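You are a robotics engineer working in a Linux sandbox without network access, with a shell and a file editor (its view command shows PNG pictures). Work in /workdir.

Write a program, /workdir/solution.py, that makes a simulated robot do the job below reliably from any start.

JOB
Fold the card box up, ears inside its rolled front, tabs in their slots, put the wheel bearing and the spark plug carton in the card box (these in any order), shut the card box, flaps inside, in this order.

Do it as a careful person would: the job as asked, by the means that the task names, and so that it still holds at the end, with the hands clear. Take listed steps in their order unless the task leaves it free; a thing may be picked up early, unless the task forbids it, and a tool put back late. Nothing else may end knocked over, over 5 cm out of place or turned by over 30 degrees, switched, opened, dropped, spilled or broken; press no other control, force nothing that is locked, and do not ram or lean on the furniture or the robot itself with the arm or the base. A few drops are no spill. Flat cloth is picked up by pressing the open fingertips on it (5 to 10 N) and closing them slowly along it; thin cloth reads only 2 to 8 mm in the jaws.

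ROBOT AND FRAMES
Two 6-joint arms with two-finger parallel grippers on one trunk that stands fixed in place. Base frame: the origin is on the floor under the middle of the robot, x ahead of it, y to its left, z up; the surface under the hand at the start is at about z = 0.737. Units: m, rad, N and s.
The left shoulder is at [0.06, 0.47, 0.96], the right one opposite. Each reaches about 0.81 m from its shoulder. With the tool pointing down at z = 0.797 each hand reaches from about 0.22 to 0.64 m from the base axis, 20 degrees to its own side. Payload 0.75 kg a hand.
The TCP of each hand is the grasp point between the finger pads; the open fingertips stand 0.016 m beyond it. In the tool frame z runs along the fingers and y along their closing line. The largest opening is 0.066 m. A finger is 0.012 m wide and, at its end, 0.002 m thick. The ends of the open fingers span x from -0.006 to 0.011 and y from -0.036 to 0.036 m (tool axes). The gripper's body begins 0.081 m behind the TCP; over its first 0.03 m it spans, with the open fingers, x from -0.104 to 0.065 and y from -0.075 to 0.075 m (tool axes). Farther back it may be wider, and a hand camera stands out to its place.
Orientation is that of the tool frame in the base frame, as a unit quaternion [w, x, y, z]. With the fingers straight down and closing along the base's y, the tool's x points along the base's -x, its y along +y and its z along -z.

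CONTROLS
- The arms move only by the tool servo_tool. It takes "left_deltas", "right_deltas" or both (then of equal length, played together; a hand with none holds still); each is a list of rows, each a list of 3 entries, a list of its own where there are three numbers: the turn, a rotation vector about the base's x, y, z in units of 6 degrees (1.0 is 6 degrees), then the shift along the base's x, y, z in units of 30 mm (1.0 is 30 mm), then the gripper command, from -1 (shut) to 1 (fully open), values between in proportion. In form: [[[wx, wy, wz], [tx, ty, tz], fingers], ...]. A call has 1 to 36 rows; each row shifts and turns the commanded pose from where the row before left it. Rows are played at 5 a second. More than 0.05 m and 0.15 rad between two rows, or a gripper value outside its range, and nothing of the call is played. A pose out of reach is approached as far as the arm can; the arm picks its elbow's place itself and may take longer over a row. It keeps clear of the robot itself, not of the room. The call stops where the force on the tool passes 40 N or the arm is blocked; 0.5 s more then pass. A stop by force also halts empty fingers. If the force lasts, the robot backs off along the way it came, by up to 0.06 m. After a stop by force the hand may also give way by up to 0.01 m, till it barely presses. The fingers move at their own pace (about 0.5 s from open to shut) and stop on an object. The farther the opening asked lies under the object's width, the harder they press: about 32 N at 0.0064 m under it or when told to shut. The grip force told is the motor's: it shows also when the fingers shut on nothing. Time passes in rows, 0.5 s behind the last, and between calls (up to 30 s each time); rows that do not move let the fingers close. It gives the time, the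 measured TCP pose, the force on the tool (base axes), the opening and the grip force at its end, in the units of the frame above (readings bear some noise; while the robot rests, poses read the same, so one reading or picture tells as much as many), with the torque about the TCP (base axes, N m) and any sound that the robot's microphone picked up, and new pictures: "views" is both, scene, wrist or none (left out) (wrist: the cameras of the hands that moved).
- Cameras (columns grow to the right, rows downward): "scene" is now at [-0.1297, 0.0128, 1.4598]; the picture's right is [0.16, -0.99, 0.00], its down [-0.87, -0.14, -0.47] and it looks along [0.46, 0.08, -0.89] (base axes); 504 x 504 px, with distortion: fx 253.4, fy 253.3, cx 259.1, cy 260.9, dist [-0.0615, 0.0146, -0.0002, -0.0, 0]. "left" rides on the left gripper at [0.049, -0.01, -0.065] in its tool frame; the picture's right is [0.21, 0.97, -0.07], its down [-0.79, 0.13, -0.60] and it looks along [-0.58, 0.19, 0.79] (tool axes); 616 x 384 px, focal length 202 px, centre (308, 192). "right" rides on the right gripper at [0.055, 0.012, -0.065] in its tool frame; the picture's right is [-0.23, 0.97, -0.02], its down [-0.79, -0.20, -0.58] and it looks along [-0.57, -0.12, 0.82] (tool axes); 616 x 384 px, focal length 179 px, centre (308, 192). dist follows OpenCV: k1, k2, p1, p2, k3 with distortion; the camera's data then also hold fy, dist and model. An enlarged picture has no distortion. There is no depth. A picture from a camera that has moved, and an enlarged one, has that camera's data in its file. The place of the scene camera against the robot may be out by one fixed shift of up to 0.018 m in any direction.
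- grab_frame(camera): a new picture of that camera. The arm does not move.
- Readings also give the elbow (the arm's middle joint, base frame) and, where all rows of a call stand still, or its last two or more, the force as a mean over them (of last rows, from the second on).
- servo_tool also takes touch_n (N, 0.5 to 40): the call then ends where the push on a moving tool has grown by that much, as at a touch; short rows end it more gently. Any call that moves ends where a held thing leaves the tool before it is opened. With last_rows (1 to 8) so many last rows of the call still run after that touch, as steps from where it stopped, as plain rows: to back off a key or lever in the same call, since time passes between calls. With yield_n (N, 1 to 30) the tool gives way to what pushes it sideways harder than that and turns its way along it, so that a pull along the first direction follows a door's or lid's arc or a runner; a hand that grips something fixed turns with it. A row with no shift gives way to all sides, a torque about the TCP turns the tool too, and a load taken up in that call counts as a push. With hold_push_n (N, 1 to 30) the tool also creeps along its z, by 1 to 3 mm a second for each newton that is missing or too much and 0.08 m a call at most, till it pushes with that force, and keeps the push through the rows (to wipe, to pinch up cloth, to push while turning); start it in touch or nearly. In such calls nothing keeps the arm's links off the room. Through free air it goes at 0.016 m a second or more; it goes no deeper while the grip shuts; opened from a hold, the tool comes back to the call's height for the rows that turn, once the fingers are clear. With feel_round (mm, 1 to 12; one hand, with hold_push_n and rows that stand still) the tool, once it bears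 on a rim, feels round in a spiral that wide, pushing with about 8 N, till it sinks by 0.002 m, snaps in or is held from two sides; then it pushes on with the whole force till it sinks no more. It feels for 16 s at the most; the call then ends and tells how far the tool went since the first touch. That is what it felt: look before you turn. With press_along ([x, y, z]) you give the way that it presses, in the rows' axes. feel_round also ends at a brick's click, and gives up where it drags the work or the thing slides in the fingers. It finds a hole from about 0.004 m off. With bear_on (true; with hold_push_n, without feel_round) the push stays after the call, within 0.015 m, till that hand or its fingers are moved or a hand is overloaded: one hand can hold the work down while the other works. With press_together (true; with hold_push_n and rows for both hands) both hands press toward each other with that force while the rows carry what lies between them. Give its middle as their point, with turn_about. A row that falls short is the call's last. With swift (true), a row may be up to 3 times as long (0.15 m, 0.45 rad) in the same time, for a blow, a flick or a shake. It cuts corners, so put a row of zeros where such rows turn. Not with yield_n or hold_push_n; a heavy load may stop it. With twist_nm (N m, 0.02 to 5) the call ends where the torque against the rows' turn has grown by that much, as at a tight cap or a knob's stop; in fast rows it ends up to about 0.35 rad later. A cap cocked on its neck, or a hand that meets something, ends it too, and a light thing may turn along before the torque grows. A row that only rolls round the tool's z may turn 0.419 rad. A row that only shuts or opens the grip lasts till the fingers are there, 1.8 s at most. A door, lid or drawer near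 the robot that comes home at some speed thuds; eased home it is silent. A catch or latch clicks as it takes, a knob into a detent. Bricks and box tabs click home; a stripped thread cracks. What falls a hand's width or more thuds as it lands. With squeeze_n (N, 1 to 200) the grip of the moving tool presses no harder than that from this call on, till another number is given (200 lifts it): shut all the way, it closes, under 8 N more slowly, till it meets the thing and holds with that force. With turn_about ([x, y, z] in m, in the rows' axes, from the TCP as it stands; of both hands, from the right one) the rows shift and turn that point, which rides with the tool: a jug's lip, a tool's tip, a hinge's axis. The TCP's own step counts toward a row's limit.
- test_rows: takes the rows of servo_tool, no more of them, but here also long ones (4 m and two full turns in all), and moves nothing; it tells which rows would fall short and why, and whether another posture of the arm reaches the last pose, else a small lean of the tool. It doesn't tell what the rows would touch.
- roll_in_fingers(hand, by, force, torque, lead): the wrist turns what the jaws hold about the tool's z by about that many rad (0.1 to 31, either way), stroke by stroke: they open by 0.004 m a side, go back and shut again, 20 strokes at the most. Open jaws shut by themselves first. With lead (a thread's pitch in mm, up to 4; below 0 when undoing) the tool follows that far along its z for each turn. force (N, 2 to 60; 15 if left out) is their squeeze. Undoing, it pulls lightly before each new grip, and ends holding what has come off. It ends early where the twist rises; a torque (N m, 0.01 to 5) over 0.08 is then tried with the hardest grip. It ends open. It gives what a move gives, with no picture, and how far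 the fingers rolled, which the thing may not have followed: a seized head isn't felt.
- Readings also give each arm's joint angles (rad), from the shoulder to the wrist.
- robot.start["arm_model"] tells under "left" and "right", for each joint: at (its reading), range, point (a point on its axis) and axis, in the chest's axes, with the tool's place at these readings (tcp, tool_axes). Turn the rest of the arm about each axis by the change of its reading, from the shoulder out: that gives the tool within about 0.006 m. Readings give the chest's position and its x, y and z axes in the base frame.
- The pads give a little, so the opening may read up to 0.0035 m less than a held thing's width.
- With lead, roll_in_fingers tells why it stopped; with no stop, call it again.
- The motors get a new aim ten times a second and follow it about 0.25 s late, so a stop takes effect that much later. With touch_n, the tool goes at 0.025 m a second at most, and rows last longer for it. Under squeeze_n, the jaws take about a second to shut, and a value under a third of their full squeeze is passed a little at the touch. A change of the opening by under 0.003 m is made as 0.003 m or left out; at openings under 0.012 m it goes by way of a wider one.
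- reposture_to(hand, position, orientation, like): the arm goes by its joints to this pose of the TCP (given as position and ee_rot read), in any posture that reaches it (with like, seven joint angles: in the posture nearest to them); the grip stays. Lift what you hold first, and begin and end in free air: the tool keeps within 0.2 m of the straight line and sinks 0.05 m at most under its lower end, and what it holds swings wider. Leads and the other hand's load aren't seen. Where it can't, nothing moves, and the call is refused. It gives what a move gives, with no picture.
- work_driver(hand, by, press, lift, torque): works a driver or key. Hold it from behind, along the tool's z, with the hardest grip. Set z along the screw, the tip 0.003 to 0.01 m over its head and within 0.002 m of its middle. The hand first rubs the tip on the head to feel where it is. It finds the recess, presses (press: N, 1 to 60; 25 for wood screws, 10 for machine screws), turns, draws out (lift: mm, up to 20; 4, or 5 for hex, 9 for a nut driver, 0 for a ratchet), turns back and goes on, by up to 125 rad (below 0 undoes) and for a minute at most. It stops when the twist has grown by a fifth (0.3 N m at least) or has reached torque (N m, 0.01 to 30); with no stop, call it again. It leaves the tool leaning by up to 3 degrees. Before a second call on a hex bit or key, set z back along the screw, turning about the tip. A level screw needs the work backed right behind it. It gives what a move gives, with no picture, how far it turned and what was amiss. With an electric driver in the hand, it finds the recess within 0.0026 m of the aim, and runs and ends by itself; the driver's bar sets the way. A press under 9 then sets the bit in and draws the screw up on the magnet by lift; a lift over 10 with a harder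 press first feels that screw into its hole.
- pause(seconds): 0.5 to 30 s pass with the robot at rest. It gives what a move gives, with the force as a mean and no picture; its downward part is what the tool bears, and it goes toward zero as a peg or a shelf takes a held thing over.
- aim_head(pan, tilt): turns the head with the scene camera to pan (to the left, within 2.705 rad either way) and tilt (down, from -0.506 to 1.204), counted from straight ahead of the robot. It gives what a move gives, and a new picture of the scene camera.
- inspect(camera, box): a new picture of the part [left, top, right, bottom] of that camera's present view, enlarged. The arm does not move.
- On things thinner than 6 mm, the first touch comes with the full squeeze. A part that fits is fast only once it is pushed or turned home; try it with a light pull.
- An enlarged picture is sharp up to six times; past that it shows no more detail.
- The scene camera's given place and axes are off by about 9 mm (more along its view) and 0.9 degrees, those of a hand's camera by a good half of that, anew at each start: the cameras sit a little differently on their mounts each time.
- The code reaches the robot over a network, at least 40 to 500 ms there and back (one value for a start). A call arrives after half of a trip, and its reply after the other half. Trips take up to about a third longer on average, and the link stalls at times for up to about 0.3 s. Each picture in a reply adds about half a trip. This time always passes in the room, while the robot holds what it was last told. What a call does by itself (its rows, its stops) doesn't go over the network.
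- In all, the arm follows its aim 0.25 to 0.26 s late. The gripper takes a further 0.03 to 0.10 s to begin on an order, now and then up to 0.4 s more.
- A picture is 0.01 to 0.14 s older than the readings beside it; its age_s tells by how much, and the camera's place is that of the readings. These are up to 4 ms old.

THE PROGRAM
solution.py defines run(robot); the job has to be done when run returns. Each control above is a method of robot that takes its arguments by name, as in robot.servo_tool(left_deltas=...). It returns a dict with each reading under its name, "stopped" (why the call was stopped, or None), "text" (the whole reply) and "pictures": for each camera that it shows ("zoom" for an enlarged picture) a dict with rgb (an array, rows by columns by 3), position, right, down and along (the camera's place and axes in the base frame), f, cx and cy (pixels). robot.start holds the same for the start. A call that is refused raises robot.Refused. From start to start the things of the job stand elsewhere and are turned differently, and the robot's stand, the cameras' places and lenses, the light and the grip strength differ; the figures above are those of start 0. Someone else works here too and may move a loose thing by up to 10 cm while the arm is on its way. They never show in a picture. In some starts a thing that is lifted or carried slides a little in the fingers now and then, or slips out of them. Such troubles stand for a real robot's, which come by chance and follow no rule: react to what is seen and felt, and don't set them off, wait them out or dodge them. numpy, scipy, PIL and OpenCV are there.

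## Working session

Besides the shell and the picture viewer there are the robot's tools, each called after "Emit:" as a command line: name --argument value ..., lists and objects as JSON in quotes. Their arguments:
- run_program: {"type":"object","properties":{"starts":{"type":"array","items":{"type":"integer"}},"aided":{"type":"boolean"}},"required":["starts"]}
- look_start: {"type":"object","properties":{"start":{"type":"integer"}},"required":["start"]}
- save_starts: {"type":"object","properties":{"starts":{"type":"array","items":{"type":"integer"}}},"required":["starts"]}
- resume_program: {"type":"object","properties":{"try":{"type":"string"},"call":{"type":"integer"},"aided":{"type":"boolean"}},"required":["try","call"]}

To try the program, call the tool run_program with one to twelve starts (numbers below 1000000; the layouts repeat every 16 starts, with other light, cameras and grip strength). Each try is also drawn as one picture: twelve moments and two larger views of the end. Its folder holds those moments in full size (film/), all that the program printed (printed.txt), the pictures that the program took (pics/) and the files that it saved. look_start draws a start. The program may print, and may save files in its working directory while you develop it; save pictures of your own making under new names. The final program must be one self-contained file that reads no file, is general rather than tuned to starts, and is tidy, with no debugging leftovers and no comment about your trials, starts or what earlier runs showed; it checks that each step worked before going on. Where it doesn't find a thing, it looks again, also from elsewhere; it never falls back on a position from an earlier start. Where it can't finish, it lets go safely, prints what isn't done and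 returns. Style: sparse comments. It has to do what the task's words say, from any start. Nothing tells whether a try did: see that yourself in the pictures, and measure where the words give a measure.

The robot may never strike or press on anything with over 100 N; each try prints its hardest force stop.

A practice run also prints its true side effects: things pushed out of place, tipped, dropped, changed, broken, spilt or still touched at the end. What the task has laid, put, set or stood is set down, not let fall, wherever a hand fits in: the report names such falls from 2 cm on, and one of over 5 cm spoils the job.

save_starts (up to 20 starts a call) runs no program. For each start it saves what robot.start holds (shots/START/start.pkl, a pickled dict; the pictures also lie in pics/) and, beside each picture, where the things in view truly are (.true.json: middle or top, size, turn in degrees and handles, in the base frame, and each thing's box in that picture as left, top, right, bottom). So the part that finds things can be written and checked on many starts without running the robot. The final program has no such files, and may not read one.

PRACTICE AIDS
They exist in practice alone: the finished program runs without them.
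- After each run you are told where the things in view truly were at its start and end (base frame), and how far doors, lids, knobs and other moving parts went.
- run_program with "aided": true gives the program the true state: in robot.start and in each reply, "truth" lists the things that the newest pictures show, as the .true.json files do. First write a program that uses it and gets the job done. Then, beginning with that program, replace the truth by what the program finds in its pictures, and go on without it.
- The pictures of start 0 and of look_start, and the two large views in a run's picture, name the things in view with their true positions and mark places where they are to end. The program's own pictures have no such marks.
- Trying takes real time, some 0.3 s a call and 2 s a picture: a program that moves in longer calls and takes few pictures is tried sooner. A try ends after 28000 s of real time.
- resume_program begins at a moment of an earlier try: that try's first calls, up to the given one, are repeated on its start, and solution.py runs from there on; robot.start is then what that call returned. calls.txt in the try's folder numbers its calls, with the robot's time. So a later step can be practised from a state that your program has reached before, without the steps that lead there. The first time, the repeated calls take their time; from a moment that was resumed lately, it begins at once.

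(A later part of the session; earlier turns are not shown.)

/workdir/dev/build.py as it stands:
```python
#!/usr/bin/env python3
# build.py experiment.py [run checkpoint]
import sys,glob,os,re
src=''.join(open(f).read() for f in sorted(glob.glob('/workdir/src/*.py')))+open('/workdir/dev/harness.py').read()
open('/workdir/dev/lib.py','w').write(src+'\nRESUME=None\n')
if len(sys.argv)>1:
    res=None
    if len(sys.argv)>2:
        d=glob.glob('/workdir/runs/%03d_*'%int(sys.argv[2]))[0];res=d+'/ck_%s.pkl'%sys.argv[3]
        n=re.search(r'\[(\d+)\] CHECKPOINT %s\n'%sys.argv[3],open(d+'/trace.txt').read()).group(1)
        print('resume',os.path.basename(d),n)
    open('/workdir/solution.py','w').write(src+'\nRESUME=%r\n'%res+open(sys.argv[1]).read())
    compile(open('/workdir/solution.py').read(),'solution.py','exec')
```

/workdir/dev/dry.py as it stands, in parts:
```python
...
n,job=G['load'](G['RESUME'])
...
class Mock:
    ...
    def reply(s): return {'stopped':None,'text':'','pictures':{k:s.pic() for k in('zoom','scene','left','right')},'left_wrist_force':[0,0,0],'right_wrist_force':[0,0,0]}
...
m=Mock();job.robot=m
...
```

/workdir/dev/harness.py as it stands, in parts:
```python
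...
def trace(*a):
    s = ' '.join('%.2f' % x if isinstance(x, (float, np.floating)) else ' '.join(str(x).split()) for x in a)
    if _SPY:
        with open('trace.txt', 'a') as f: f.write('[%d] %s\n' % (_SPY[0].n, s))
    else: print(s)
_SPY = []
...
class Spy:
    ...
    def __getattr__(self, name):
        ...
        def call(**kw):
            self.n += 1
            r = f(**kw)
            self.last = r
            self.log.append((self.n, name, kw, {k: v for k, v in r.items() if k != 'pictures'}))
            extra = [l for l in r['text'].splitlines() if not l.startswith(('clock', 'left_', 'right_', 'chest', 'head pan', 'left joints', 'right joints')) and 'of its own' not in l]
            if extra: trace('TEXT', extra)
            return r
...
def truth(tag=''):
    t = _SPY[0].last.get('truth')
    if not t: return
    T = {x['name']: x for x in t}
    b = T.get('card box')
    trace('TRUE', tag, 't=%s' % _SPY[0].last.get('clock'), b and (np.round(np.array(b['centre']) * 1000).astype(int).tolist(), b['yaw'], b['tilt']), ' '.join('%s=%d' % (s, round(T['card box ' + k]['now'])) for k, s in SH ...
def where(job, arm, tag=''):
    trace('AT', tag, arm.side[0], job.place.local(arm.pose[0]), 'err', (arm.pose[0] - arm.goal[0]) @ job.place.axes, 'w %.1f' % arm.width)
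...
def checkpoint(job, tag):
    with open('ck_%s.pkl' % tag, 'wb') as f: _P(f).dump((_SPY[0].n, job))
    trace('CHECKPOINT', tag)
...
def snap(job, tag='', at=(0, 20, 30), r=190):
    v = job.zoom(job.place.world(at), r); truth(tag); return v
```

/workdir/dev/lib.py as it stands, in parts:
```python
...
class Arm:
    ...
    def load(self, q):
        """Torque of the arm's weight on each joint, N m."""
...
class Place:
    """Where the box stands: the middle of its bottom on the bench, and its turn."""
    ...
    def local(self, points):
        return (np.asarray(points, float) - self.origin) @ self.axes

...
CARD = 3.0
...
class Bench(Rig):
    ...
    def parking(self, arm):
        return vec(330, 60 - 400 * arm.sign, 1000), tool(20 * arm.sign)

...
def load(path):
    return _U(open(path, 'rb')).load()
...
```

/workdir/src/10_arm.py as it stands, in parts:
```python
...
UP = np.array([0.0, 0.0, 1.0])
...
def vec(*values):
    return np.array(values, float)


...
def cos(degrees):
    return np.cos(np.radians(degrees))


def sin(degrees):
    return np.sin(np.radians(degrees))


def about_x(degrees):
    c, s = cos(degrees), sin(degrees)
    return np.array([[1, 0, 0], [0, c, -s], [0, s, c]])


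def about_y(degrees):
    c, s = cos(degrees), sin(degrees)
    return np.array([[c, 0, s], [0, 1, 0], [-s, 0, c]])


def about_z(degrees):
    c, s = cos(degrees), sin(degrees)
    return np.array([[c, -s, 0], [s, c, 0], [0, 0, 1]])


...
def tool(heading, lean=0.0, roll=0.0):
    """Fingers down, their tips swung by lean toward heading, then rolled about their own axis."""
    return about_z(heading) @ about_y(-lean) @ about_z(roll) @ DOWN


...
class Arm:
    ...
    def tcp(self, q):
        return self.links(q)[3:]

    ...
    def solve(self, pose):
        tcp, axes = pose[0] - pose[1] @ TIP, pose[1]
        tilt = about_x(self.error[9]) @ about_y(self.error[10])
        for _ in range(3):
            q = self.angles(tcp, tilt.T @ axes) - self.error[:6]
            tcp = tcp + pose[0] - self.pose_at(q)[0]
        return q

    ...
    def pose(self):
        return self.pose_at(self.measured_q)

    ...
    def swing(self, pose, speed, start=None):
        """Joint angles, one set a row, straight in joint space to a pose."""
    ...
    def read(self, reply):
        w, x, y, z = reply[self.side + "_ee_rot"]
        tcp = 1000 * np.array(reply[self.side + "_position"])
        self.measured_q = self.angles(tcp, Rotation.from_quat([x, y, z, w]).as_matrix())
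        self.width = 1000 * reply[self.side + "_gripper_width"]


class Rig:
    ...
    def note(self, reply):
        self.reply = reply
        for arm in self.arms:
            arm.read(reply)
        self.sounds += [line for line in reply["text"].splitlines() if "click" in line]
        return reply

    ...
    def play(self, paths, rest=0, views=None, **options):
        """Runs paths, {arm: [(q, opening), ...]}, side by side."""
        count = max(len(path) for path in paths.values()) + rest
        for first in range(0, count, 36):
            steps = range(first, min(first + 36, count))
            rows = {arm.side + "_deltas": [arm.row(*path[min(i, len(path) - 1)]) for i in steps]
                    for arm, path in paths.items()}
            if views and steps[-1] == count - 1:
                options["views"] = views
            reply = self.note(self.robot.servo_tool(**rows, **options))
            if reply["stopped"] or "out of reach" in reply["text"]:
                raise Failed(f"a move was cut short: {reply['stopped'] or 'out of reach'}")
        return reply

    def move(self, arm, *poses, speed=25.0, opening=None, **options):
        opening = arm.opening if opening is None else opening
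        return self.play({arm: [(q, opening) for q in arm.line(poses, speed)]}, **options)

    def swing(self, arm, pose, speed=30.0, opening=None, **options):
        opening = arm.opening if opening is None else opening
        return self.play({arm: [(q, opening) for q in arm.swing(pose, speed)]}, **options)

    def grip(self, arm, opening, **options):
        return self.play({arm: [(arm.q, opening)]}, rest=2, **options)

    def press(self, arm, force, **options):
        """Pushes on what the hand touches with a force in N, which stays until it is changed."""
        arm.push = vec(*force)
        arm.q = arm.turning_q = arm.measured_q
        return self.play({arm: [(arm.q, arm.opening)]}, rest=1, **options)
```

View /workdir/v/a.png

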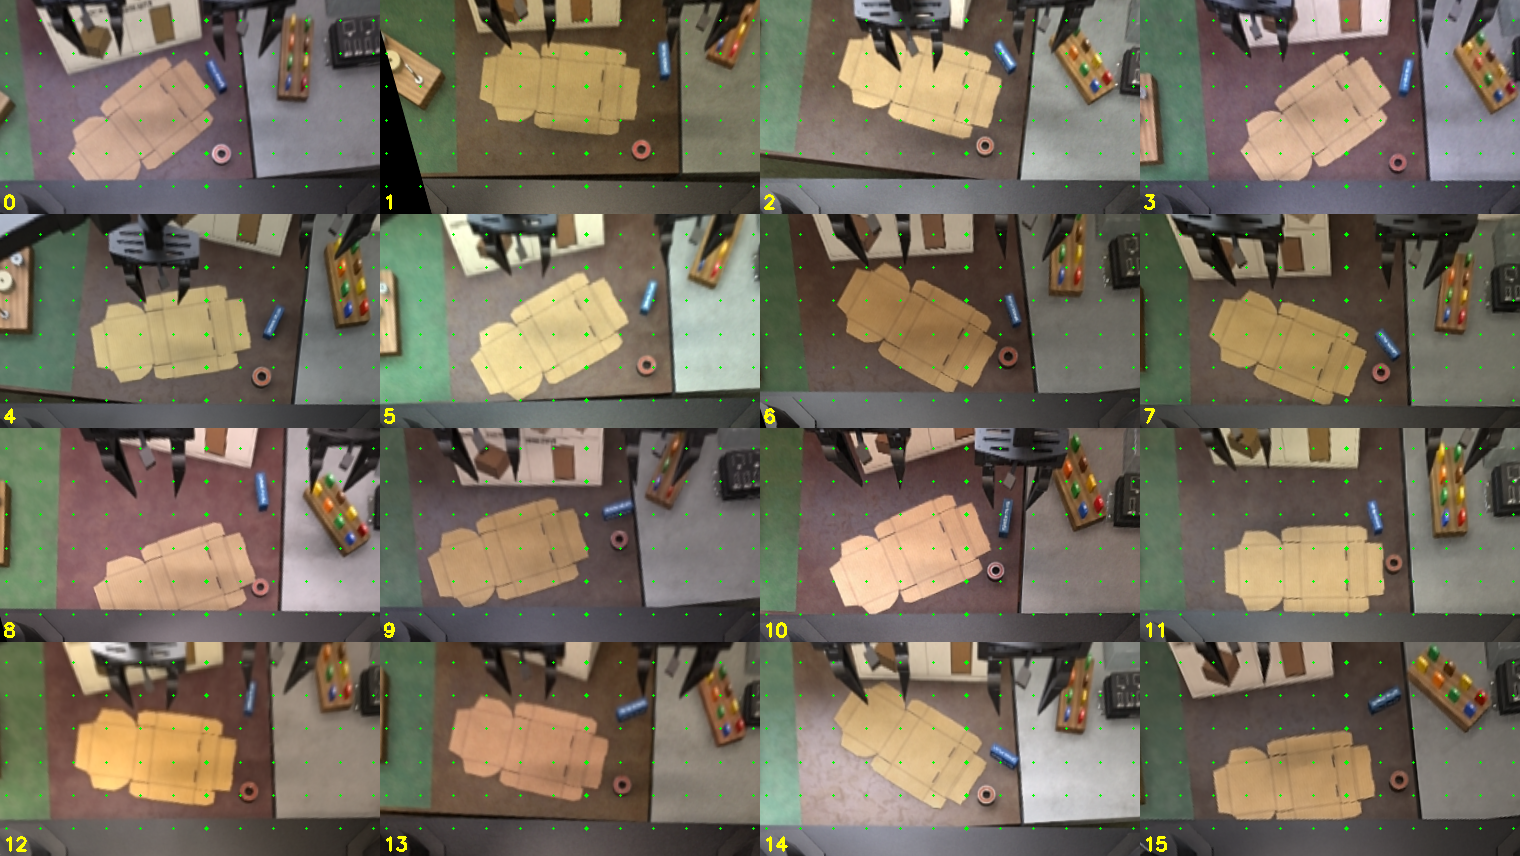

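```bash
cd /workdir && python3 - <<'EOF'
import re
p='src/10_arm.py';s=open(p).read()
s=s.replace('''            if reply["stopped"] or "out of reach" in reply["text"]:
                raise Failed''','''            if reply["stopped"] or "out of reach" in reply["text"]:
                for arm in paths:
                    arm.q = arm.turning_q = arm.measured_q
                    arm.command, arm.push = arm.tcp(arm.measured_q), np.zeros(3)
                raise Failed''')
open(p,'w').write(s)
EOF
cat > src/40_fold.py <<'EOF'


# ---------------------------------------------------------------- folding

X, Y = vec(1, 0, 0), vec(0, 1, 0)
TRAVEL = 85.0


class Folder(Bench):
    """The moves that fold the box. Points and tool axes are given in the box's axes."""

    def at(self, arm):
        return self.place.local(arm.pose[0])

    def go(self, arm, axes, *points, **options):
        return self.move(arm, *[self.place.pose(point, axes) for point in points], **options)

    def trail(self, arm, steps, **options):
        """Plays one row for each step: (point, axes, opening) or (point, axes, opening, push)."""
        path = [(arm.solve(self.place.pose(*step[:2])), step[2], self.place.axes @ (step[3] if step[3:] else np.zeros(3)))
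                for step in steps]
        return self.play({arm: path}, **options)

    def rise(self, arm, height=TRAVEL, **options):
        arm.push = np.zeros(3)
        tip, axes = arm.goal
        climb = self.place.origin[2] + height - tip[2]
        if climb > 1:
            self.move(arm, (tip + UP * climb, axes), speed=18, **options)

    def hover(self, arm, axes, point, opening=None, height=TRAVEL):
        """Brings the hand over a point, above the walls."""
        self.rise(arm, height)
        self.swing(arm, self.place.pose(vec(point[0], point[1], height), axes), opening=opening)

    def retire(self, arm):
        self.rise(arm)
        self.swing(arm, self.parking(arm), speed=35)

    def hold(self, arm, x, y, opening, lean=35, force=18):
        """Pins the box's bottom to the bench."""
        axes = tool(90 * arm.sign, lean)
        self.hover(arm, axes, (x, y), opening)
        self.go(arm, axes, (x, y, 18), speed=15, rest=3)
        self.go(arm, axes, (x, y, 7), speed=4)
        self.press(arm, (0, 0, -force))
        where(self, arm, "hold")

    def drag(self, arm, target):
        """Slides the box to another place under the pressing fingertips."""
        point = vec(0, 30, 5)
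        axes = tool(-90 - (self.place.yaw + target.yaw) / 2 + 15, 20)
        self.hover(arm, axes, point, 60)
        self.go(arm, axes, point + 13 * UP, speed=15, rest=3)
        self.go(arm, axes, point, speed=4)
        self.press(arm, (0, 0, -9))
        tip, axes = arm.goal
        self.move(arm, target.pose(self.place.local(tip), self.place.axes.T @ axes), speed=8, rest=2)
        self.place = target
        self.rise(arm)

    def scrape(self, arm, axes, crease, out, length, angle, force=4.0):
        """Lifts a panel by friction on its edge; returns where its crease lies as this hand feels it."""
        self.go(arm, axes, crease + out * (length + 10) + 10 * UP, speed=15, rest=1)
        self.go(arm, axes, crease + out * (length + 10) - 4 * UP, speed=4)
        floor = self.at(arm)[2]
        self.go(arm, axes, crease + out * (length - 1) + (floor - 2) * UP, speed=2)
        radius = (self.at(arm) - crease) @ out
        self.trail(arm, [(crease + floor * UP + radius * way, axes, 0, -force * way)
                         for way in (out * cos(a) + UP * sin(a) for a in np.arange(0, angle + 1, 3.0))])
        trace("scrape floor", floor, "radius", radius - length)
        truth()
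        arm.push = np.zeros(3)
        return crease + floor * UP

    def fold(self, arm, axes, crease, out, length, angle, dwell, first=(18,)):
        """Turns a flat panel up about its crease, and on over to the angle."""
        self.hover(arm, axes, crease + out * (length + 10), 0)
        for lift in first:
            self.scrape(arm, axes, crease, out, length, lift)
        pivot = self.scrape(arm, axes, crease, out, length, 48) + CARD / 2 * UP
        radius = 0.72 * length

        def behind(a):
            return pivot + radius * (out * cos(a) + UP * sin(a)) + CARD / 2 * (out * sin(a) - UP * cos(a)) + 2 * out

        self.go(arm, axes, *map(behind, np.linspace(90, angle, 9)), speed=5, rest=int(5 * dwell))
        truth("top")
        self.go(arm, axes, *map(behind, np.linspace(angle, 80, 5)), speed=10)
        self.rise(arm)
        truth("folded")

    def sideways(self, arm, side, lean, tilt):
        """Tool axes with the jaws across the box, the body tilted to the arm's own end and leant to a side."""
        return about_x(tilt * arm.sign) @ about_y(lean * side) @ tool(-90 * arm.sign)

    def fold_side(self, side):
        self.fold(self.left, self.sideways(self.left, side, 15, 8), vec(81.5 * side, 35, 0), X * side, 46.3, 168, 2)

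    def fold_wing(self, side):
        self.fold(self.left, self.sideways(self.left, side, 15, 0), vec(77 * side, 182, 0), X * side, 38.6, 170, 3)

    def fold_flap(self):
        self.fold(self.left, tool(-90, 15, 90), vec(0, 252, 0), Y, 38.8, 172, 6)

    def fold_ear(self, arm, side):
        """Sweeps an ear round with one finger and pinches it against its side wall."""
        end = -arm.sign
        axes = self.sideways(arm, side, 0, 15)
        steps = []
        for a in np.arange(-20, 141, 8.0):
            finger = vec(side * (81.5 - 38 * sin(a) + 6 * max(cos(a), 0)), end * (68 + 38 * cos(a) + 6 * sin(a)),
                         np.interp(a, (0, 100), (14, 25)))
            steps.append((finger + X * side * 25, axes, 50))
        for opening in (42, 34, 28, 22, 16, 10):
            inner = max(abs(finger[0]), 83 - opening)
            steps.append((vec(side * (inner + opening / 2), end * np.interp(opening, (22, 50), (34, abs(finger[1]))), 25), axes, opening))
        self.hover(arm, axes, steps[0][0], 50)
        self.go(arm, axes, steps[0][0], speed=15, rest=1)
        self.trail(arm, steps[:14])
        truth("ear half")
        self.trail(arm, steps[14:], rest=8)
        truth("ear pinched %.1f" % arm.width)
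        self.go(arm, axes, vec(side * 66, end * 34, 25), opening=50, speed=5)
        self.rise(arm)
        truth("ear")

    def roll_front(self):
        arm, axes = self.right, tool(90, 15, -90)
        self.fold(arm, axes, vec(0, -122.5, 0), -Y, 48.4, 168, 2)
        snap(self)
        self.fold(arm, axes, vec(0, -71.5, 0), -Y, 54, 90, 2, first=())
        snap(self)

    def tuck_front(self):
        arm = self.right

        def jaws(y, z, lean, opening):
            return vec(0, y + opening / 2 * cos(lean), z + opening / 2 * sin(lean)), tool(90, lean, -90), opening

        self.hover(arm, tool(90, 30, -90), (0, -125), 45)
        self.go(arm, tool(90, 30, -90), jaws(-145, 36, 30, 45)[0], speed=15)
        self.go(arm, tool(90, 30, -90), jaws(-73, 36, 30, 45)[0], speed=6)
        truth("wall up")
        snap(self)
        self.trail(arm, [jaws(-73, 36 - 16 * s, 30 - 30 * s, 45 - 12 * s) for s in np.linspace(0, 1, 12)])
        truth("down")
        snap(self)
        self.trail(arm, [jaws(-73, 20, 0, w) for w in (30, 26, 22, 18, 14, 9)], rest=3)
        truth("pinch %.1f" % arm.width)
        self.grip(arm, 4)
        truth("pinch %.1f" % arm.width)
        self.grip(arm, 30)
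        self.rise(arm)
        truth("rolled")
EOF
cat >> dev/harness.py <<'EOF'
def true_place():
    T = {x['name']: x for x in _SPY[0].last['truth']}
    M = [((0, 0), T['card box']['centre'])] if 'card box' in T else []
    for k, p in (('left side', (-81.5, 0)), ('right side', (81.5, 0)), ('front wall', (0, -71.5)), ('back wall', (0, 71.5))):
        if 'card box ' + k in T: M.append((p, T['card box ' + k]['pivot']))
    if 'card box lid' in T and abs(T.get('card box back wall', {'now': 9})['now']) < 3: M.append(((0, 120.5), T['card box lid']['pivot']))
    a = np.array([m[0] for m in M], float); b = 1000 * np.array([m[1] for m in M])
    za, zb = (a - a.mean(0)) @ (1, 1j), (b[:, :2] - b[:, :2].mean(0)) @ (1, 1j)
    yaw = np.degrees(np.angle(np.sum(zb * za.conj())))
    return Place(b.mean(0) - about_z(yaw) @ vec(*a.mean(0), 1.5), yaw)
def cheat(job, off=(-1.4, 3.6, 0), dyaw=0.5):
    if 'DRY' in globals(): return
    job.note(job.robot.grab_frame(camera='scene')) if False else job.robot.grab_frame(camera='scene')
    p = true_place(); o = p.origin + off; o[2] = job.place.origin[2]
    trace('cheat', job.place.local(o), p.yaw + dyaw - job.place.yaw); job.place = Place(o, p.yaw + dyaw)
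EOF
sed -i "s/, '?' + ','.join(s for k, s in SHORT.items() if 'card box ' + k not in T))/, '?' + ','.join(s for k, s in SHORT.items() if 'card box ' + k not in T))/" dev/harness.py
cat > exp/e5.py <<'EOF'
def main(robot, job):
    job.__class__=Folder
    L,R=job.arms; z=job.place.origin[2]
    L.push=R.push=np.zeros(3)
    cheat(job)
    job.drag(L,Place((430,85,z),0));cheat(job)
    job.hover(L,job.sideways(L,-1,15,0),(-125,182),0)
    job.hold(R,0,25,60);robot.grab_frame(camera='scene')
    job.fold_wing(-1)
    job.fold_flap();cheat(job)
    checkpoint(job,'flap')
    job.hold(R,25,-45,40)
    job.fold_side(-1);cheat(job);snap(job)
    checkpoint(job,'side')
    job.fold_ear(L,-1)
    job.hover(R,job.sideways(R,-1,0,15),(-100,-120));cheat(job)
    job.hold(L,0,40,0)
    job.fold_ear(R,-1)
    job.retire(R);job.rise(L);cheat(job);snap(job)
    checkpoint(job,'near')
EOF
python3 dev/build.py exp/e5.py 7 cal && python3 dev/dry.py
```

```text
resume 007_start12 25
![34] move<go<hold rows 8 gap (126, 18, 17) plate 81 table 38 xmax 512 r sh<68 el>34 wr 52..58 roll -53..-50 dq 1
![35] move<go<hold rows 3 gap (127, 18, 17) plate 81 table 26 xmax 511 r sh<69 el>35 wr 51..52 roll -54..-53 dq 0
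![36] press<hold rows 2 gap (127, 18, 17) plate 81 table 26 xmax 511 r sh<69 el>35 wr 51..51 roll -54..-54 dq 0
FAILED 39 the left hand cannot reach [304. 267. 746.] [ 46.  18. 137. -37.  17. 174.] ['fold_wing', 'fold', 'scrape', 'go', 'move', 'play']
dry done, 30 s
```

```bash
cd /workdir && python3 - <<'EOF'
p='src/40_fold.py';s=open(p).read()
s=s.replace('''def hold(self, arm, x, y, opening, lean=35, force=18):''','''def hold(self, arm, x, y, opening, lean=35, skew=0, force=18):''')
s=s.replace("axes = tool(90 * arm.sign, lean)","axes = tool((90 - skew) * arm.sign, lean)")
s=s.replace("self.fold(self.left, self.sideways(self.left, side, 15, 0), vec(77","self.fold(self.left, self.sideways(self.left, side, 15, 5 * side - 5) @ about_z(180), vec(77")
s=s.replace("self.sideways(self.left, side, 15, 8)","self.sideways(self.left, side, 15, 4 + 4 * side)")
open(p,'w').write(s)
p='exp/e5.py';s=open(p).read()
s=s.replace("job.hold(R,0,25,60)","job.hold(R,0,20,60,skew=25)").replace("job.sideways(L,-1,15,0)","tool(-90)")
open(p,'w').write(s)
EOF
python3 dev/build.py exp/e5.py 7 cal && python3 dev/dry.py
```

```text
resume 007_start12 25
FAILED 69 the left hand cannot reach [292. 120. 746.] [ 63.  30. 111. -23.  33. 174.] ['fold_side', 'fold', 'scrape', 'go', 'move', 'play']
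dry done, 102 s
```

```bash
cd /workdir && python3 - <<'EOF'
p='src/40_fold.py';s=open(p).read()
s=s.replace(" @ about_z(180), vec(77",", vec(77").replace("@ tool(-90 * arm.sign)","@ tool(90 * arm.sign)").replace("vec(81.5 * side, 35, 0)","vec(81.5 * side, 40, 0)")
open(p,'w').write(s)
EOF
python3 dev/build.py exp/e5.py 7 cal && python3 dev/dry.py
```

```text
resume 007_start12 25
![88] swing<hover rows 6 gap (-16, 17, 17) plate 122 table 111 xmax 515 r sh<47 el>61 wr 51..52 roll -59..-43 dq 5
dry done, 174 s
```

```bash
cd /workdir && sed -i 's/    job.hover(R,job.sideways(R,-1,0,15)/    job.hover(L,tool(-90,35),(0,90),0);job.hover(R,job.sideways(R,-1,0,15)/' exp/e5.py && python3 dev/build.py exp/e5.py 7 cal && python3 dev/dry.py
cat > t <<'EOF'
#!/bin/bash
d=$(ls -d /workdir/runs/* | tail -1); [ -n "$1" ] && d=$(ls -d /workdir/runs/$(printf %03d $1)_*)
echo $d $(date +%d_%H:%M); sed -e 's/ ?[a-zA-Z,]*$//' -e 's/TRUE //' -e 's/t=[0-9.]* //' $d/trace.txt
EOF
```

```text
resume 007_start12 25
dry done, 175 s
```

Emit:
resume_program --try "007_start12" --call 25 --aided true

```text
start 12: the program ran to its end; ended at 251 s after 83 calls; force stops 0; side effects: none; picture: runs/015_start12/film.png
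truly, at the start (base frame, m): card box middle [0.394, 0.09, 0.749], turned -7.0 degrees; wheel bearing middle [0.288, -0.126, 0.756], turned -68.0 degrees; card box inside top [0.395, 0.092, 0.751], turned -7.0 degrees; spark plug carton middle [0.56, -0.132, 0.758], turned -9.0 degrees; card box left side middle [0.29, 0.104, 0.749], turned to -0.0 degrees (shut 90.0, open 0.0); card box left back ear middle [0.302, 0.198, 0.749], turned to 0.0 degrees (shut 90.0, open 0.0); card box back wall middle [0.407, 0.185, 0.749], turned to -0.0 degrees (shut 90.0, open 0.0); card box left front ear middle [0.277, 0.007, 0.749], turned to -0.0 degrees (shut 90.0, open 0.0); card box front wall middle [0.382, -0.005, 0.749], turned to -0.0 degrees (shut 90.0, open 0.0); card box wall top middle [0.379, -0.032, 0.749], turned to -0.0 degrees (shut 90.0, open 0.0); card box inner wall middle [0.375, -0.059, 0.749], turned to 0.0 degrees (shut 90.0, open 0.0); card box right side middle [0.499, 0.076, 0.749], turned to -0.0 degrees (shut 90.0, open 0.0); card box left lid wing middle [0.324, 0.29, 0.749], turned to 0.0 degrees (shut 90.0, open 0.0); card box lid middle [0.418, 0.275, 0.749], turned to -0.0 degrees (shut 90.0, open 0.0); card box right back ear middle [0.511, 0.171, 0.749], turned to 0.0 degrees (shut 90.0, open 0.0); card box right front ear middle [0.487, -0.02, 0.749], turned to -0.0 degrees (shut 90.0, open 0.0)
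truly, at the end (base frame, m): card box middle [0.416, 0.071, 0.749], turned -8.0 degrees; wheel bearing middle [0.288, -0.126, 0.756], turned -68.0 degrees; card box inside top [0.416, 0.073, 0.751], turned -8.0 degrees; spark plug carton middle [0.56, -0.132, 0.758], turned -9.0 degrees; card box back wall middle [0.429, 0.166, 0.749], turned to 0.0 degrees (shut 90.0, open 0.0); card box right side middle [0.52, 0.056, 0.749], turned to 0.0 degrees (shut 90.0, open 0.0); card box right back ear middle [0.534, 0.15, 0.749], turned to 0.0 degrees (shut 90.0, open 0.0); card box left side middle [0.311, 0.086, 0.75], turned to 0.5 degrees (shut 90.0, open 0.0); card box left back ear middle [0.325, 0.18, 0.75], turned to 0.0 degrees (shut 90.0, open 0.0); card box lid middle [0.442, 0.256, 0.749], turned to -0.0 degrees (shut 90.0, open 0.0); card box front wall middle [0.402, -0.024, 0.749], turned to 0.1 degrees (shut 90.0, open 0.0); card box wall top middle [0.398, -0.051, 0.749], turned to -0.0 degrees (shut 90.0, open 0.0); card box right lid wing middle [0.537, 0.245, 0.749], turned to 0.0 degrees (shut 90.0, open 0.0); card box right front ear middle [0.506, -0.04, 0.749], turned to 0.0 degrees (shut 90.0, open 0.0); card box left lid wing middle [0.348, 0.272, 0.75], turned to 0.6 degrees (shut 90.0, open 0.0); card box left front ear middle [0.297, -0.01, 0.75], turned to -0.0 degrees (shut 90.0, open 0.0)
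truly, parts that move: card box left side turns from 90 (shut) to 0 (open) degrees: -0 at the start, -0 to 0.5 on the way, 0.5 at the end; card box left back ear turns from 90 (shut) to 0 (open) degrees: 0 at the start, 0 to 0 on the way, 0 at the end; card box back wall turns from 90 (shut) to 0 (open) degrees: -0 at the start, -0 to 1.4 on the way, 0 at the end; card box left front ear turns from 90 (shut) to 0 (open) degrees: -0 at the start, -0 to -0 on the way, -0 at the end; card box front wall turns from 90 (shut) to 0 (open) degrees: -0 at the start, -0 to 0.1 on the way, 0.1 at the end; card box wall top turns from 90 (shut) to 0 (open) degrees: -0 at the start, -0 to -0 on the way, -0 at the end; card box inner wall turns from 90 (shut) to 0 (open) degrees: 0 at the start, 0 to 0 on the way, -0 at the end; card box right side turns from 90 (shut) to 0 (open) degrees: -0 at the start, -0 to -0 on the way, 0 at the end
```

```bash
cd /workdir && ./t
```

```text
/workdir/runs/015_start12 04_12:56
[26] TEXT ['taken']
[26] cheat [ 0. -0.2 0. ] 7.38
[33] TEXT ['taken']
[33] cheat [-9.8 -2.6 0. ] -7.28
[38] AT hold r [ 0.9 19.2 5.3] err [-0.5 -2.3 -3.6] w 60.0
[39] TEXT ['taken']
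[44] scrape floor 1.21 radius 2.06
[44]  ([421, 78, 749], -8.0, 0) 
[48] scrape floor 1.15 radius 2.16
[48]  ([421, 78, 749], -8.0, 0) 
[49] top ([421, 78, 749], -8.0, 0) 
[51] folded ([421, 78, 749], -8.0, 0) 
[56] scrape floor 0.16 radius 1.04
[56]  ([421, 78, 749], -8.0, 0) BW=1 LID=2
[60] scrape floor 0.41 radius 0.91
[60]  ([421, 78, 749], -8.0, 0) 
[62] top ([421, 78, 749], -8.0, 0) 
[64] folded ([421, 78, 749], -8.0, 0) 
[65] TEXT ['taken']
[65] cheat [-0.6 -0.9 0. ] -0.01
[65] CHECKPOINT flap
[70] AT hold r [ 24.9 -45.2 5.2] err [-0.7 -1.3 -3.3] w 39.9
[75] scrape floor 0.77 radius 3.20
[75]  ([419, 74, 749], -8.0, 0) 
[79] scrape floor 0.60 radius 3.22
[79]  ([419, 74, 749], -8.0, 0) 
[80] top ([419, 74, 749], -8.0, 0) 
[82] folded ([419, 74, 749], -8.0, 0) 
[83] TEXT ['taken']
[83] cheat [-1.5 -4.6 0. ] -0.15
[84]  t=None ([419, 74, 749], -8.0, 0) 
[84] CHECKPOINT side
[87] ear half ([419, 74, 749], -8.0, 0) 
[88] ear pinched 9.1 ([419, 74, 749], -8.0, 0) 
[90] ear ([419, 74, 749], -8.0, 0) 
[94] TEXT ['taken']
[94] cheat [-1.8 -3.6 0. ] -0.36
[98] AT hold l [ 2.9 39.4 5.8] err [-0.2 0.2 -2.1] w 0.0
[101] ear half ([417, 70, 749], -8.0, 0) 
[102] ear pinched 10.3 ([417, 70, 749], -8.0, 0) 
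[104] ear ([417, 70, 749], -8.0, 0) 
[107] TEXT ['taken']
[107] cheat [-1.1 0.7 0. ] 0.02
[108]  t=None ([416, 71, 749], -8.0, 0) 
[108] CHECKPOINT near
[108] end t=None ([416, 71, 749], -8.0, 0) 
```

```bash
cd /workdir && python3 - <<'EOF'
p='src/10_arm.py';s=open(p).read()
i=s.index("    def press(self")
s=s[:i]+'''    def press(self, arm, force, **options):
        """Pushes on what the hand touches with a force in N, which stays until it is changed."""
        ramp = np.linspace(arm.push, vec(*force), 6)[1:]
        return self.play({arm: [(arm.q, arm.opening, push) for push in ramp]}, **options)
'''
open(p,'w').write(s)
p='src/40_fold.py';s=open(p).read()
s=s.replace('''        arm.push = np.zeros(3)
        tip, axes = arm.goal
        climb''','''        tip, axes = arm.goal
        if arm.push.any():
            self.play({arm: [(arm.solve((tip + UP * 4 * s ** 2, axes)), arm.opening, arm.push * max(0, 1 - 1.3 * s))
                             for s in np.linspace(0, 1, 9)[1:]]})
        climb''')
s=s.replace('''        self.press(arm, (0, 0, -force))''','''        self.press(arm, (0, 0, -force))''').replace("(x, y, 7), speed=4","(x, y, 4), speed=3")
open(p,'w').write(s)
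p='dev/harness.py';s=open(p).read()
s=s.replace("'right joints')) and","'right joints', 'taken')) and")
open(p,'w').write(s)
EOF
cat > exp/e6.py <<'EOF'
def main(robot, job):
    L,R=job.arms
    job.hold(R,25,-45,40);cheat(job)
    axes=job.sideways(L,-1,15,0);crease=vec(-81.5,40,0);out=-X;Ln=46.3
    job.hover(L,axes,crease+out*(Ln+10),0)
    job.go(L,axes,crease+out*(Ln+10)+10*UP,speed=15,rest=1)
    checkpoint(job,'pre')
    for z in (4,2,0,-2):
        job.go(L,axes,crease+out*(Ln+10)+z*UP,speed=2);trace('z',z,job.at(L),job.reply['left_wrist_force'])
    for d in (6,3,1,-1,-3,-5,-7):
        job.go(L,axes,crease+out*(Ln+d)-1*UP,speed=2);trace('d',d,job.at(L),job.reply['left_wrist_force'])
    robot.grab_frame(camera='left');truth()
    for a in range(3,25,3):
        job.go(L,axes,crease+(out*cos(a)+UP*sin(a))*(Ln-7)+(7*sin(a)-1)*UP,speed=3);trace('a',a,job.at(L),job.reply['left_wrist_force']);truth()
    robot.grab_frame(camera='left')
EOF
python3 dev/build.py exp/e6.py 15 flap
```

```text
resume 015_start12 65
```

Emit:
resume_program --try "015_start12" --call 65 --aided true

```text
start 12: the program ran to its end; ended at 200 s after 30 calls; force stops 0; side effects: parts box is still touched; picture: runs/016_start12/film.png
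truly, at the start (base frame, m): card box middle [0.394, 0.09, 0.749], turned -7.0 degrees; wheel bearing middle [0.288, -0.126, 0.756], turned -68.0 degrees; card box inside top [0.395, 0.092, 0.751], turned -7.0 degrees; spark plug carton middle [0.56, -0.132, 0.758], turned -9.0 degrees; card box left side middle [0.29, 0.104, 0.749], turned to -0.0 degrees (shut 90.0, open 0.0); card box left back ear middle [0.302, 0.198, 0.749], turned to 0.0 degrees (shut 90.0, open 0.0); card box back wall middle [0.407, 0.185, 0.749], turned to -0.0 degrees (shut 90.0, open 0.0); card box left front ear middle [0.277, 0.007, 0.749], turned to -0.0 degrees (shut 90.0, open 0.0); card box front wall middle [0.382, -0.005, 0.749], turned to -0.0 degrees (shut 90.0, open 0.0); card box wall top middle [0.379, -0.032, 0.749], turned to -0.0 degrees (shut 90.0, open 0.0); card box inner wall middle [0.375, -0.059, 0.749], turned to 0.0 degrees (shut 90.0, open 0.0); card box right side middle [0.499, 0.076, 0.749], turned to -0.0 degrees (shut 90.0, open 0.0); card box left lid wing middle [0.324, 0.29, 0.749], turned to 0.0 degrees (shut 90.0, open 0.0); card box lid middle [0.418, 0.275, 0.749], turned to -0.0 degrees (shut 90.0, open 0.0); card box right back ear middle [0.511, 0.171, 0.749], turned to 0.0 degrees (shut 90.0, open 0.0); card box right front ear middle [0.487, -0.02, 0.749], turned to -0.0 degrees (shut 90.0, open 0.0)
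truly, at the end (base frame, m): card box middle [0.421, 0.077, 0.749], turned -8.0 degrees; wheel bearing middle [0.288, -0.126, 0.756], turned -68.0 degrees; card box inside top [0.421, 0.079, 0.751], turned -8.0 degrees; spark plug carton middle [0.56, -0.132, 0.758], turned -9.0 degrees; card box left side middle [0.316, 0.092, 0.75], turned to 0.3 degrees (shut 90.0, open 0.0); card box front wall middle [0.407, -0.018, 0.749], turned to 0.1 degrees (shut 90.0, open 0.0); card box left back ear middle [0.33, 0.186, 0.75], turned to 0.0 degrees (shut 90.0, open 0.0); card box wall top middle [0.403, -0.045, 0.749], turned to -0.0 degrees (shut 90.0, open 0.0); card box right front ear middle [0.511, -0.035, 0.749], turned to 0.0 degrees (shut 90.0, open 0.0); card box right side middle [0.526, 0.062, 0.749], turned to 0.0 degrees (shut 90.0, open 0.0); card box inner wall middle [0.399, -0.072, 0.749], turned to -0.0 degrees (shut 90.0, open 0.0); card box left front ear middle [0.303, -0.004, 0.75], turned to 0.0 degrees (shut 90.0, open 0.0); card box back wall middle [0.435, 0.172, 0.749], turned to -0.0 degrees (shut 90.0, open 0.0); card box left lid wing middle [0.354, 0.278, 0.75], turned to 0.6 degrees (shut 90.0, open 0.0); card box right back ear middle [0.539, 0.156, 0.749], turned to 0.0 degrees (shut 90.0, open 0.0); card box lid middle [0.448, 0.261, 0.749], turned to 0.0 degrees (shut 90.0, open 0.0)
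truly, parts that move: card box left side turns from 90 (shut) to 0 (open) degrees: -0 at the start, -0 to 6.9 on the way, 0.3 at the end; card box left back ear turns from 90 (shut) to 0 (open) degrees: 0 at the start, 0 to 0 on the way, 0 at the end; card box back wall turns from 90 (shut) to 0 (open) degrees: -0 at the start, -0 to 1.4 on the way, -0 at the end; card box left front ear turns from 90 (shut) to 0 (open) degrees: -0 at the start, -0 to -0 on the way, 0 at the end; card box front wall turns from 90 (shut) to 0 (open) degrees: -0 at the start, -0 to 0.1 on the way, 0.1 at the end; card box wall top turns from 90 (shut) to 0 (open) degrees: -0 at the start, -0 to -0 on the way, -0 at the end; card box inner wall turns from 90 (shut) to 0 (open) degrees: 0 at the start, 0 to 0 on the way, -0 at the end; card box right side turns from 90 (shut) to 0 (open) degrees: -0 at the start, -0 to -0 on the way, 0 at the end
```

```bash
cd /workdir && ./t; ./sh 2 2 1 left
```

```text
/workdir/runs/016_start12 04_12:59
[71] AT hold r [ 26.4 -44.9 5.4] err [1.4 0.1 1.4] w 39.9
[72] cheat [-0.4 -1.1 0. ] 0.00
[74] CHECKPOINT pre
[75] z 4 [-138.4 37.6 3.9] [-0.2, -2.2, 4.4]
[76] z 2 [-138.7 38.1 3.1] [0.8, -1.7, 4.4]
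[77] z 0 [-138.9 38.2 0.8] [-0.2, 0.8, 7.1]
[78] z -2 [-138.8 38.1 0.8] [-1.5, 0.3, 9.1]
[79] d 6 [-135.1 35.9 0.8] [-5.0, 7.7, 3.8]
[80] d 3 [-131.9 35.6 0.6] [-5.8, 7.7, 4.2]
[81] d 1 [-130. 35.7 0.6] [-7.0, 9.7, 4.6]
[82] d -1 [-129.9 35.7 0.6] [-7.7, 9.2, 5.4]
[83] d -3 [-129.8 35.7 0.6] [-10.4, 10.4, 7.9]
[84] d -5 [-129.6 35.6 0.6] [-13.9, 13.2, 10.8]
[85] d -7 [-128.9 35.3 0.6] [-16.9, 15.5, 13.4]
[86]  t=None ([420, 77, 749], -8.0, 0) 
[87] a 3 [-128.9 35.3 0.8] [-10.5, 6.0, -5.1]
[87]  ([421, 77, 749], -8.0, 0) 
[88] a 6 [-128.8 35.3 0.8] [-9.3, 3.5, -7.0]
[88]  ([421, 77, 749], -8.0, 0) 
[89] a 9 [-128.9 35.5 1.1] [-8.8, 1.5, -8.8]
[89]  ([421, 77, 749], -8.0, 0) nS=1
[90] a 12 [-128.4 35.6 4.5] [-7.9, 1.3, -9.7]
[90]  ([421, 77, 749], -8.0, 0) nS=4
[91] a 15 [-128.2 35.9 6.5] [-7.4, 1.4, -9.2]
[91]  ([421, 77, 749], -8.0, 0) nS=7
[92] a 18 [-119.6 36.4 14. ] [-0.9, 0.7, -7.1]
[92]  ([421, 77, 749], -8.0, 0) 
[93] a 21 [-119. 36.1 16.1] [-1.1, -0.4, -7.0]
[93]  ([421, 77, 749], -8.0, 0) 
[94] a 24 [-117.9 36.3 18.8] [-0.8, 0.6, -7.7]
[94]  ([421, 77, 749], -8.0, 0) 
[95] end t=None ([421, 77, 749], -8.0, 0) 
```

View /workdir/v/a.png

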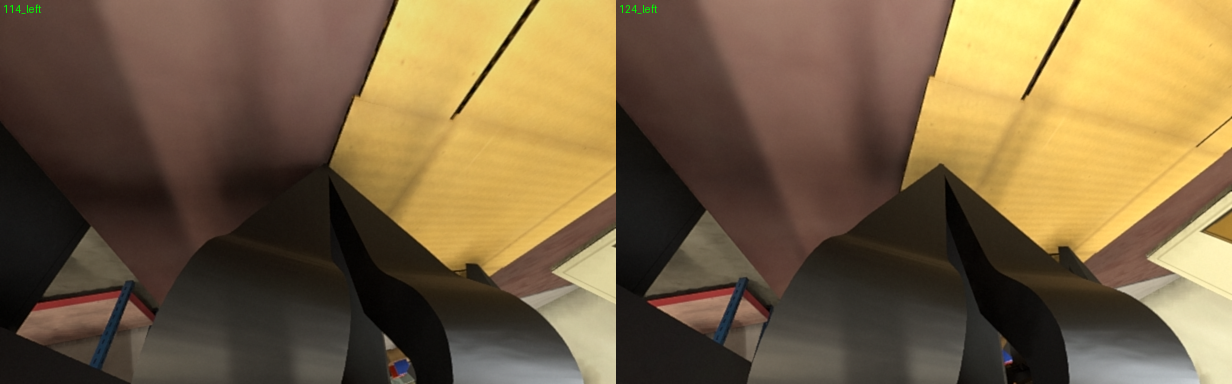

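```bash
cd /workdir && cat > exp/e7.py <<'EOF'
def trial(job,lean,w,force,y=40,roll=0):
    L=job.left
    axes=job.sideways(L,-1,lean,0)@about_z(roll);out=-X;Ln=46.3
    off=axes[:,1]*np.sign(axes[0,1])*w/2 if not roll else 0
    crease=vec(-81.5,y,0)+off
    job.hover(L,axes,crease+out*(Ln+12),w,height=45)
    job.go(L,axes,crease+out*(Ln+12)+10*UP,speed=15,rest=1)
    job.go(L,axes,crease+out*(Ln+12)-3*UP,speed=4);floor=(job.at(L)-crease)[2]
    job.go(L,axes,crease+out*(Ln-3)+(floor-1)*UP,speed=3);c=job.at(L)-crease;r=c@out
    crease=crease+(0,c[1],c[2])
    o=[];a0=0
    for top in (4,8,12,18):
        job.trail(L,[(crease+r*way,axes,w,-force*way) for way in (out*cos(a)+UP*sin(a) for a in np.arange(a0,top+1,2.0))]);a0=top
        T={x['name']:x for x in _SPY[0].last['truth']};d=job.at(L)-crease
        o.append('%.1f,%.1f:%.1f F%s'%(d@out-r*cos(top),d[2],T['card box left side']['now'],np.round(job.reply['left_wrist_force']).astype(int)))
    L.push=np.zeros(3);job.go(L,axes,crease+out*(Ln+12)+15*UP,speed=5)
    trace('lean',lean,'w',w,'f',force,'floor',floor,'r',r-Ln,*o);truth()
def main(robot, job):
    trial(job,7,45,7)
    trial(job,15,45,7)
    trial(job,25,45,7)
    trial(job,22,0,7)
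    trial(job,10,0,7,roll=90)
EOF
python3 dev/build.py exp/e7.py 16 pre; python3 dev/dry.py 2>&1 | tail -3
```

```text
resume 016_start12 74
    T={x['name']:x for x in _SPY[0].last['truth']};d=job.at(L)-crease
                            ~~~~^^^
IndexError: list index out of range
```

Emit:
resume_program --try "016_start12" --call 74 --aided true

```text
start 12: the program ran to its end; ended at 228 s after 33 calls; force stops 0; side effects: parts box is still touched; picture: runs/017_start12/film.png
truly, at the start (base frame, m): card box middle [0.394, 0.09, 0.749], turned -7.0 degrees; wheel bearing middle [0.288, -0.126, 0.756], turned -68.0 degrees; card box inside top [0.395, 0.092, 0.751], turned -7.0 degrees; spark plug carton middle [0.56, -0.132, 0.758], turned -9.0 degrees; card box left side middle [0.29, 0.104, 0.749], turned to -0.0 degrees (shut 90.0, open 0.0); card box left back ear middle [0.302, 0.198, 0.749], turned to 0.0 degrees (shut 90.0, open 0.0); card box back wall middle [0.407, 0.185, 0.749], turned to -0.0 degrees (shut 90.0, open 0.0); card box left front ear middle [0.277, 0.007, 0.749], turned to -0.0 degrees (shut 90.0, open 0.0); card box front wall middle [0.382, -0.005, 0.749], turned to -0.0 degrees (shut 90.0, open 0.0); card box wall top middle [0.379, -0.032, 0.749], turned to -0.0 degrees (shut 90.0, open 0.0); card box inner wall middle [0.375, -0.059, 0.749], turned to 0.0 degrees (shut 90.0, open 0.0); card box right side middle [0.499, 0.076, 0.749], turned to -0.0 degrees (shut 90.0, open 0.0); card box left lid wing middle [0.324, 0.29, 0.749], turned to 0.0 degrees (shut 90.0, open 0.0); card box lid middle [0.418, 0.275, 0.749], turned to -0.0 degrees (shut 90.0, open 0.0); card box right back ear middle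 [0.511, 0.171, 0.749], turned to 0.0 degrees (shut 90.0, open 0.0); card box right front ear middle [0.487, -0.02, 0.749], turned to -0.0 degrees (shut 90.0, open 0.0)
truly, at the end (base frame, m): card box middle [0.42, 0.077, 0.749], turned -8.0 degrees; wheel bearing middle [0.288, -0.126, 0.756], turned -68.0 degrees; card box inside top [0.42, 0.078, 0.751], turned -8.0 degrees; spark plug carton middle [0.56, -0.132, 0.758], turned -9.0 degrees; card box front wall middle [0.407, -0.018, 0.749], turned to 0.1 degrees (shut 90.0, open 0.0); card box left side middle [0.316, 0.091, 0.749], turned to 0.2 degrees (shut 90.0, open 0.0); card box wall top middle [0.403, -0.045, 0.749], turned to -0.0 degrees (shut 90.0, open 0.0); card box left back ear middle [0.329, 0.186, 0.749], turned to 0.0 degrees (shut 90.0, open 0.0); card box right front ear middle [0.511, -0.034, 0.749], turned to -0.0 degrees (shut 90.0, open 0.0); card box right side middle [0.525, 0.062, 0.749], turned to 0.0 degrees (shut 90.0, open 0.0); card box inner wall middle [0.4, -0.072, 0.749], turned to -0.0 degrees (shut 90.0, open 0.0); card box left front ear middle [0.302, -0.005, 0.749], turned to 0.0 degrees (shut 90.0, open 0.0); card box back wall middle [0.433, 0.172, 0.749], turned to 0.0 degrees (shut 90.0, open 0.0); card box right back ear middle [0.538, 0.157, 0.749], turned to 0.0 degrees (shut 90.0, open 0.0); card box lid middle [0.446, 0.261, 0.749], turned to -0.0 degrees (shut 90.0, open 0.0); card box right lid wing middle [0.54, 0.251, 0.749], turned to 0.0 degrees (shut 90.0, open 0.0)
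truly, parts that move: card box left side turns from 90 (shut) to 0 (open) degrees: -0 at the start, -0 to 7.2 on the way, 0.2 at the end; card box left back ear turns from 90 (shut) to 0 (open) degrees: 0 at the start, 0 to 0 on the way, 0 at the end; card box back wall turns from 90 (shut) to 0 (open) degrees: -0 at the start, -0 to -0 on the way, 0 at the end; card box left front ear turns from 90 (shut) to 0 (open) degrees: -0 at the start, -0 to -0 on the way, 0 at the end; card box front wall turns from 90 (shut) to 0 (open) degrees: -0 at the start, -0 to 0.1 on the way, 0.1 at the end; card box wall top turns from 90 (shut) to 0 (open) degrees: -0 at the start, -0 to -0 on the way, -0 at the end; card box inner wall turns from 90 (shut) to 0 (open) degrees: 0 at the start, 0 to 0 on the way, -0 at the end; card box right side turns from 90 (shut) to 0 (open) degrees: -0 at the start, -0 to -0 on the way, 0 at the end
```

```bash
cd /workdir && ./t
```

```text
/workdir/runs/017_start12 04_13:02
[84] lean 7 w 45 f 7 floor 0.73 r 0.35 0.1,2.0:2.0 F[ 0 -3 -8] -0.2,3.4:3.7 F[-6 3 -9] 0.2,6.3:7.2 F[-7 5 -9] -5.5,16.8:-0.0 F[ 0 -1 -6]
[84]  ([420, 77, 749], -8.0, 0) 
[94] lean 15 w 45 f 7 floor 0.90 r 0.49 -0.5,1.4:1.5 F[-4 3 -9] -0.6,3.7:4.1 F[-4 1 -9] -4.7,12.5:0.7 F[ 0 0 -7] -4.4,16.9:0.7 F[-2 1 -8]
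[94]  ([420, 77, 749], -8.0, 0) nS=1
[104] lean 25 w 45 f 7 floor 1.34 r 0.44 -0.8,1.2:1.7 F[-5 5 -7] -0.4,2.9:3.8 F[-4 1 -9] -3.2,11.0:0.2 F[ 0 0 -7] -4.0,15.8:0.2 F[ 0 1 -8]
[104]  ([420, 77, 749], -8.0, 0) 
[107] TEXT ["left hand out of reach, approached as far as the arm can: row 2 (row 2: the arm would meet the robot's body; short by 0.006 m and 0.0 rad)"]
[107] EXC 47, in run main(spy, job) ~~~~^^^^^^^^^^ File "solution.py", line 817, in main trial(job,22,0,7) ~~~~~^^^^^^^^^^^^ File "solution.py", line 802, in trial job.go(L,axes,crease+out*(Ln+12)+10*UP,speed=15,rest=1) ~~~~~~^^^^^^^^^^^^^^^^^^^^^^^^^^^^^^^^^^^^^^^^^^^^^^^^^ File "solution.py", line 550, in go return self.move(arm, *[self.place.pose(point, axes) for point in points], **options) ~~~~~~~~~^^^^^^^^^^^^^^^^^^^^^^^^^^^^^^^^^^^^^^^^^^^^^^^^^^^^^^^^^^^^^^^^^^^^^ File "solution.py", line 269, in move return self.play({arm: [(q, opening) for q in arm.line(poses, speed)]}, **options) ~~~~~~~~~^^^^^^^^^^^^^^^^^^^^^^^^^^^^^^^^^^^^^^^^^^^^^^^^^^^^^^^^^^^^^^^^^^ File "solution.py", line 264, in play raise Failed(f"a move was cut short: {reply['stopped'] or 'out of reach'}") <run_path>.Failed: a move was cut short: out of reach
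[107] end ([420, 77, 749], -8.0, 0) 
```

```bash
cd /workdir && cat > dev/a6.py <<'EOF'
import sys;sys.path.insert(0,'dev')
from lib import *
n,job=load('runs/012_start12/ck_under.pkl');R=job.right
for n,name,kw,r in pickle.load(open('runs/014_start12/log.pkl','rb')):
    if name!='servo_tool': continue
    R.read(r);T={x['name']:x for x in r['truth']};a=T['card box left front ear']['now']
    p=job.place.local(R.pose[0]);d=p-vec(0,-68,0)
    print(n,a,p,'ang %.1f r %.1f'%(np.degrees(np.arctan2(d[2],-d[1])),np.hypot(d[1],d[2])),r['right_wrist_force'],r['right_moment'],r['left_wrist_force'])
EOF
python3 dev/a6.py | awk 'NR>=4 && NR%2==0'
```

```text
47 67.3 [-99.2 -89.   45.9] ang 65.4 r 50.5 [-4.2, -9.2, 4.5] [-0.04, -0.16, -0.21] [3.9, -2.1, 19.6]
49 86.3 [-99.3 -72.1  50.2] ang 85.4 r 50.3 [-5.4, -9.6, 4.5] [0.06, -0.15, -0.16] [4.1, -1.1, 19.8]
51 104.9 [-98.6 -55.8  48.9] ang 104.0 r 50.4 [-5.9, -9.1, 3.8] [0.07, -0.17, -0.22] [3.3, -2.1, 19.9]
53 125.4 [-100.2  -38.6   42.3] ang 124.7 r 51.5 [-5.8, -10.5, 4.3] [0.09, -0.13, -0.15] [3.9, -1.4, 19.3]
55 125.6 [-100.2  -38.9   41.6] ang 125.0 r 50.8 [-4.5, -9.4, 4.6] [-0.03, 0.25, 0.11] [4.0, -1.5, 19.2]
58 125.7 [-99.4 -38.4  42.4] ang 125.0 r 51.7 [-5.3, -10.3, 3.6] [0.07, -0.12, -0.15] [3.4, -0.5, 19.1]
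61 145.6 [-99.4 -25.5  30.4] ang 144.5 r 52.2 [-4.7, -9.0, 5.7] [-0.09, 0.14, 0.2] [3.5, -1.5, 20.0]
63 143.8 [-98.9 -26.   31.8] ang 142.9 r 52.6 [-4.7, -9.7, 6.0] [-0.12, 0.18, 0.2] [2.8, -2.0, 19.3]
66 164.1 [-98.2 -18.7  15.8] ang 162.2 r 51.8 [-5.3, -9.4, 7.3] [-0.1, 0.16, 0.21] [3.3, -1.1, 19.7]
68 164.6 [-99.3 -18.2  15.6] ang 162.6 r 52.2 [-4.1, -9.2, 6.2] [-0.11, 0.19, 0.16] [3.0, -1.3, 20.2]
71 172.0 [-98.3 -16.6   9.6] ang 169.4 r 52.3 [-5.8, -10.8, 10.0] [-0.1, 0.2, 0.21] [2.9, -0.3, 20.2]
73 172.0 [-99.2 -16.1   9.5] ang 169.6 r 52.8 [-4.7, -10.1, 9.0] [-0.1, 0.19, 0.22] [3.5, -1.4, 19.2]
```

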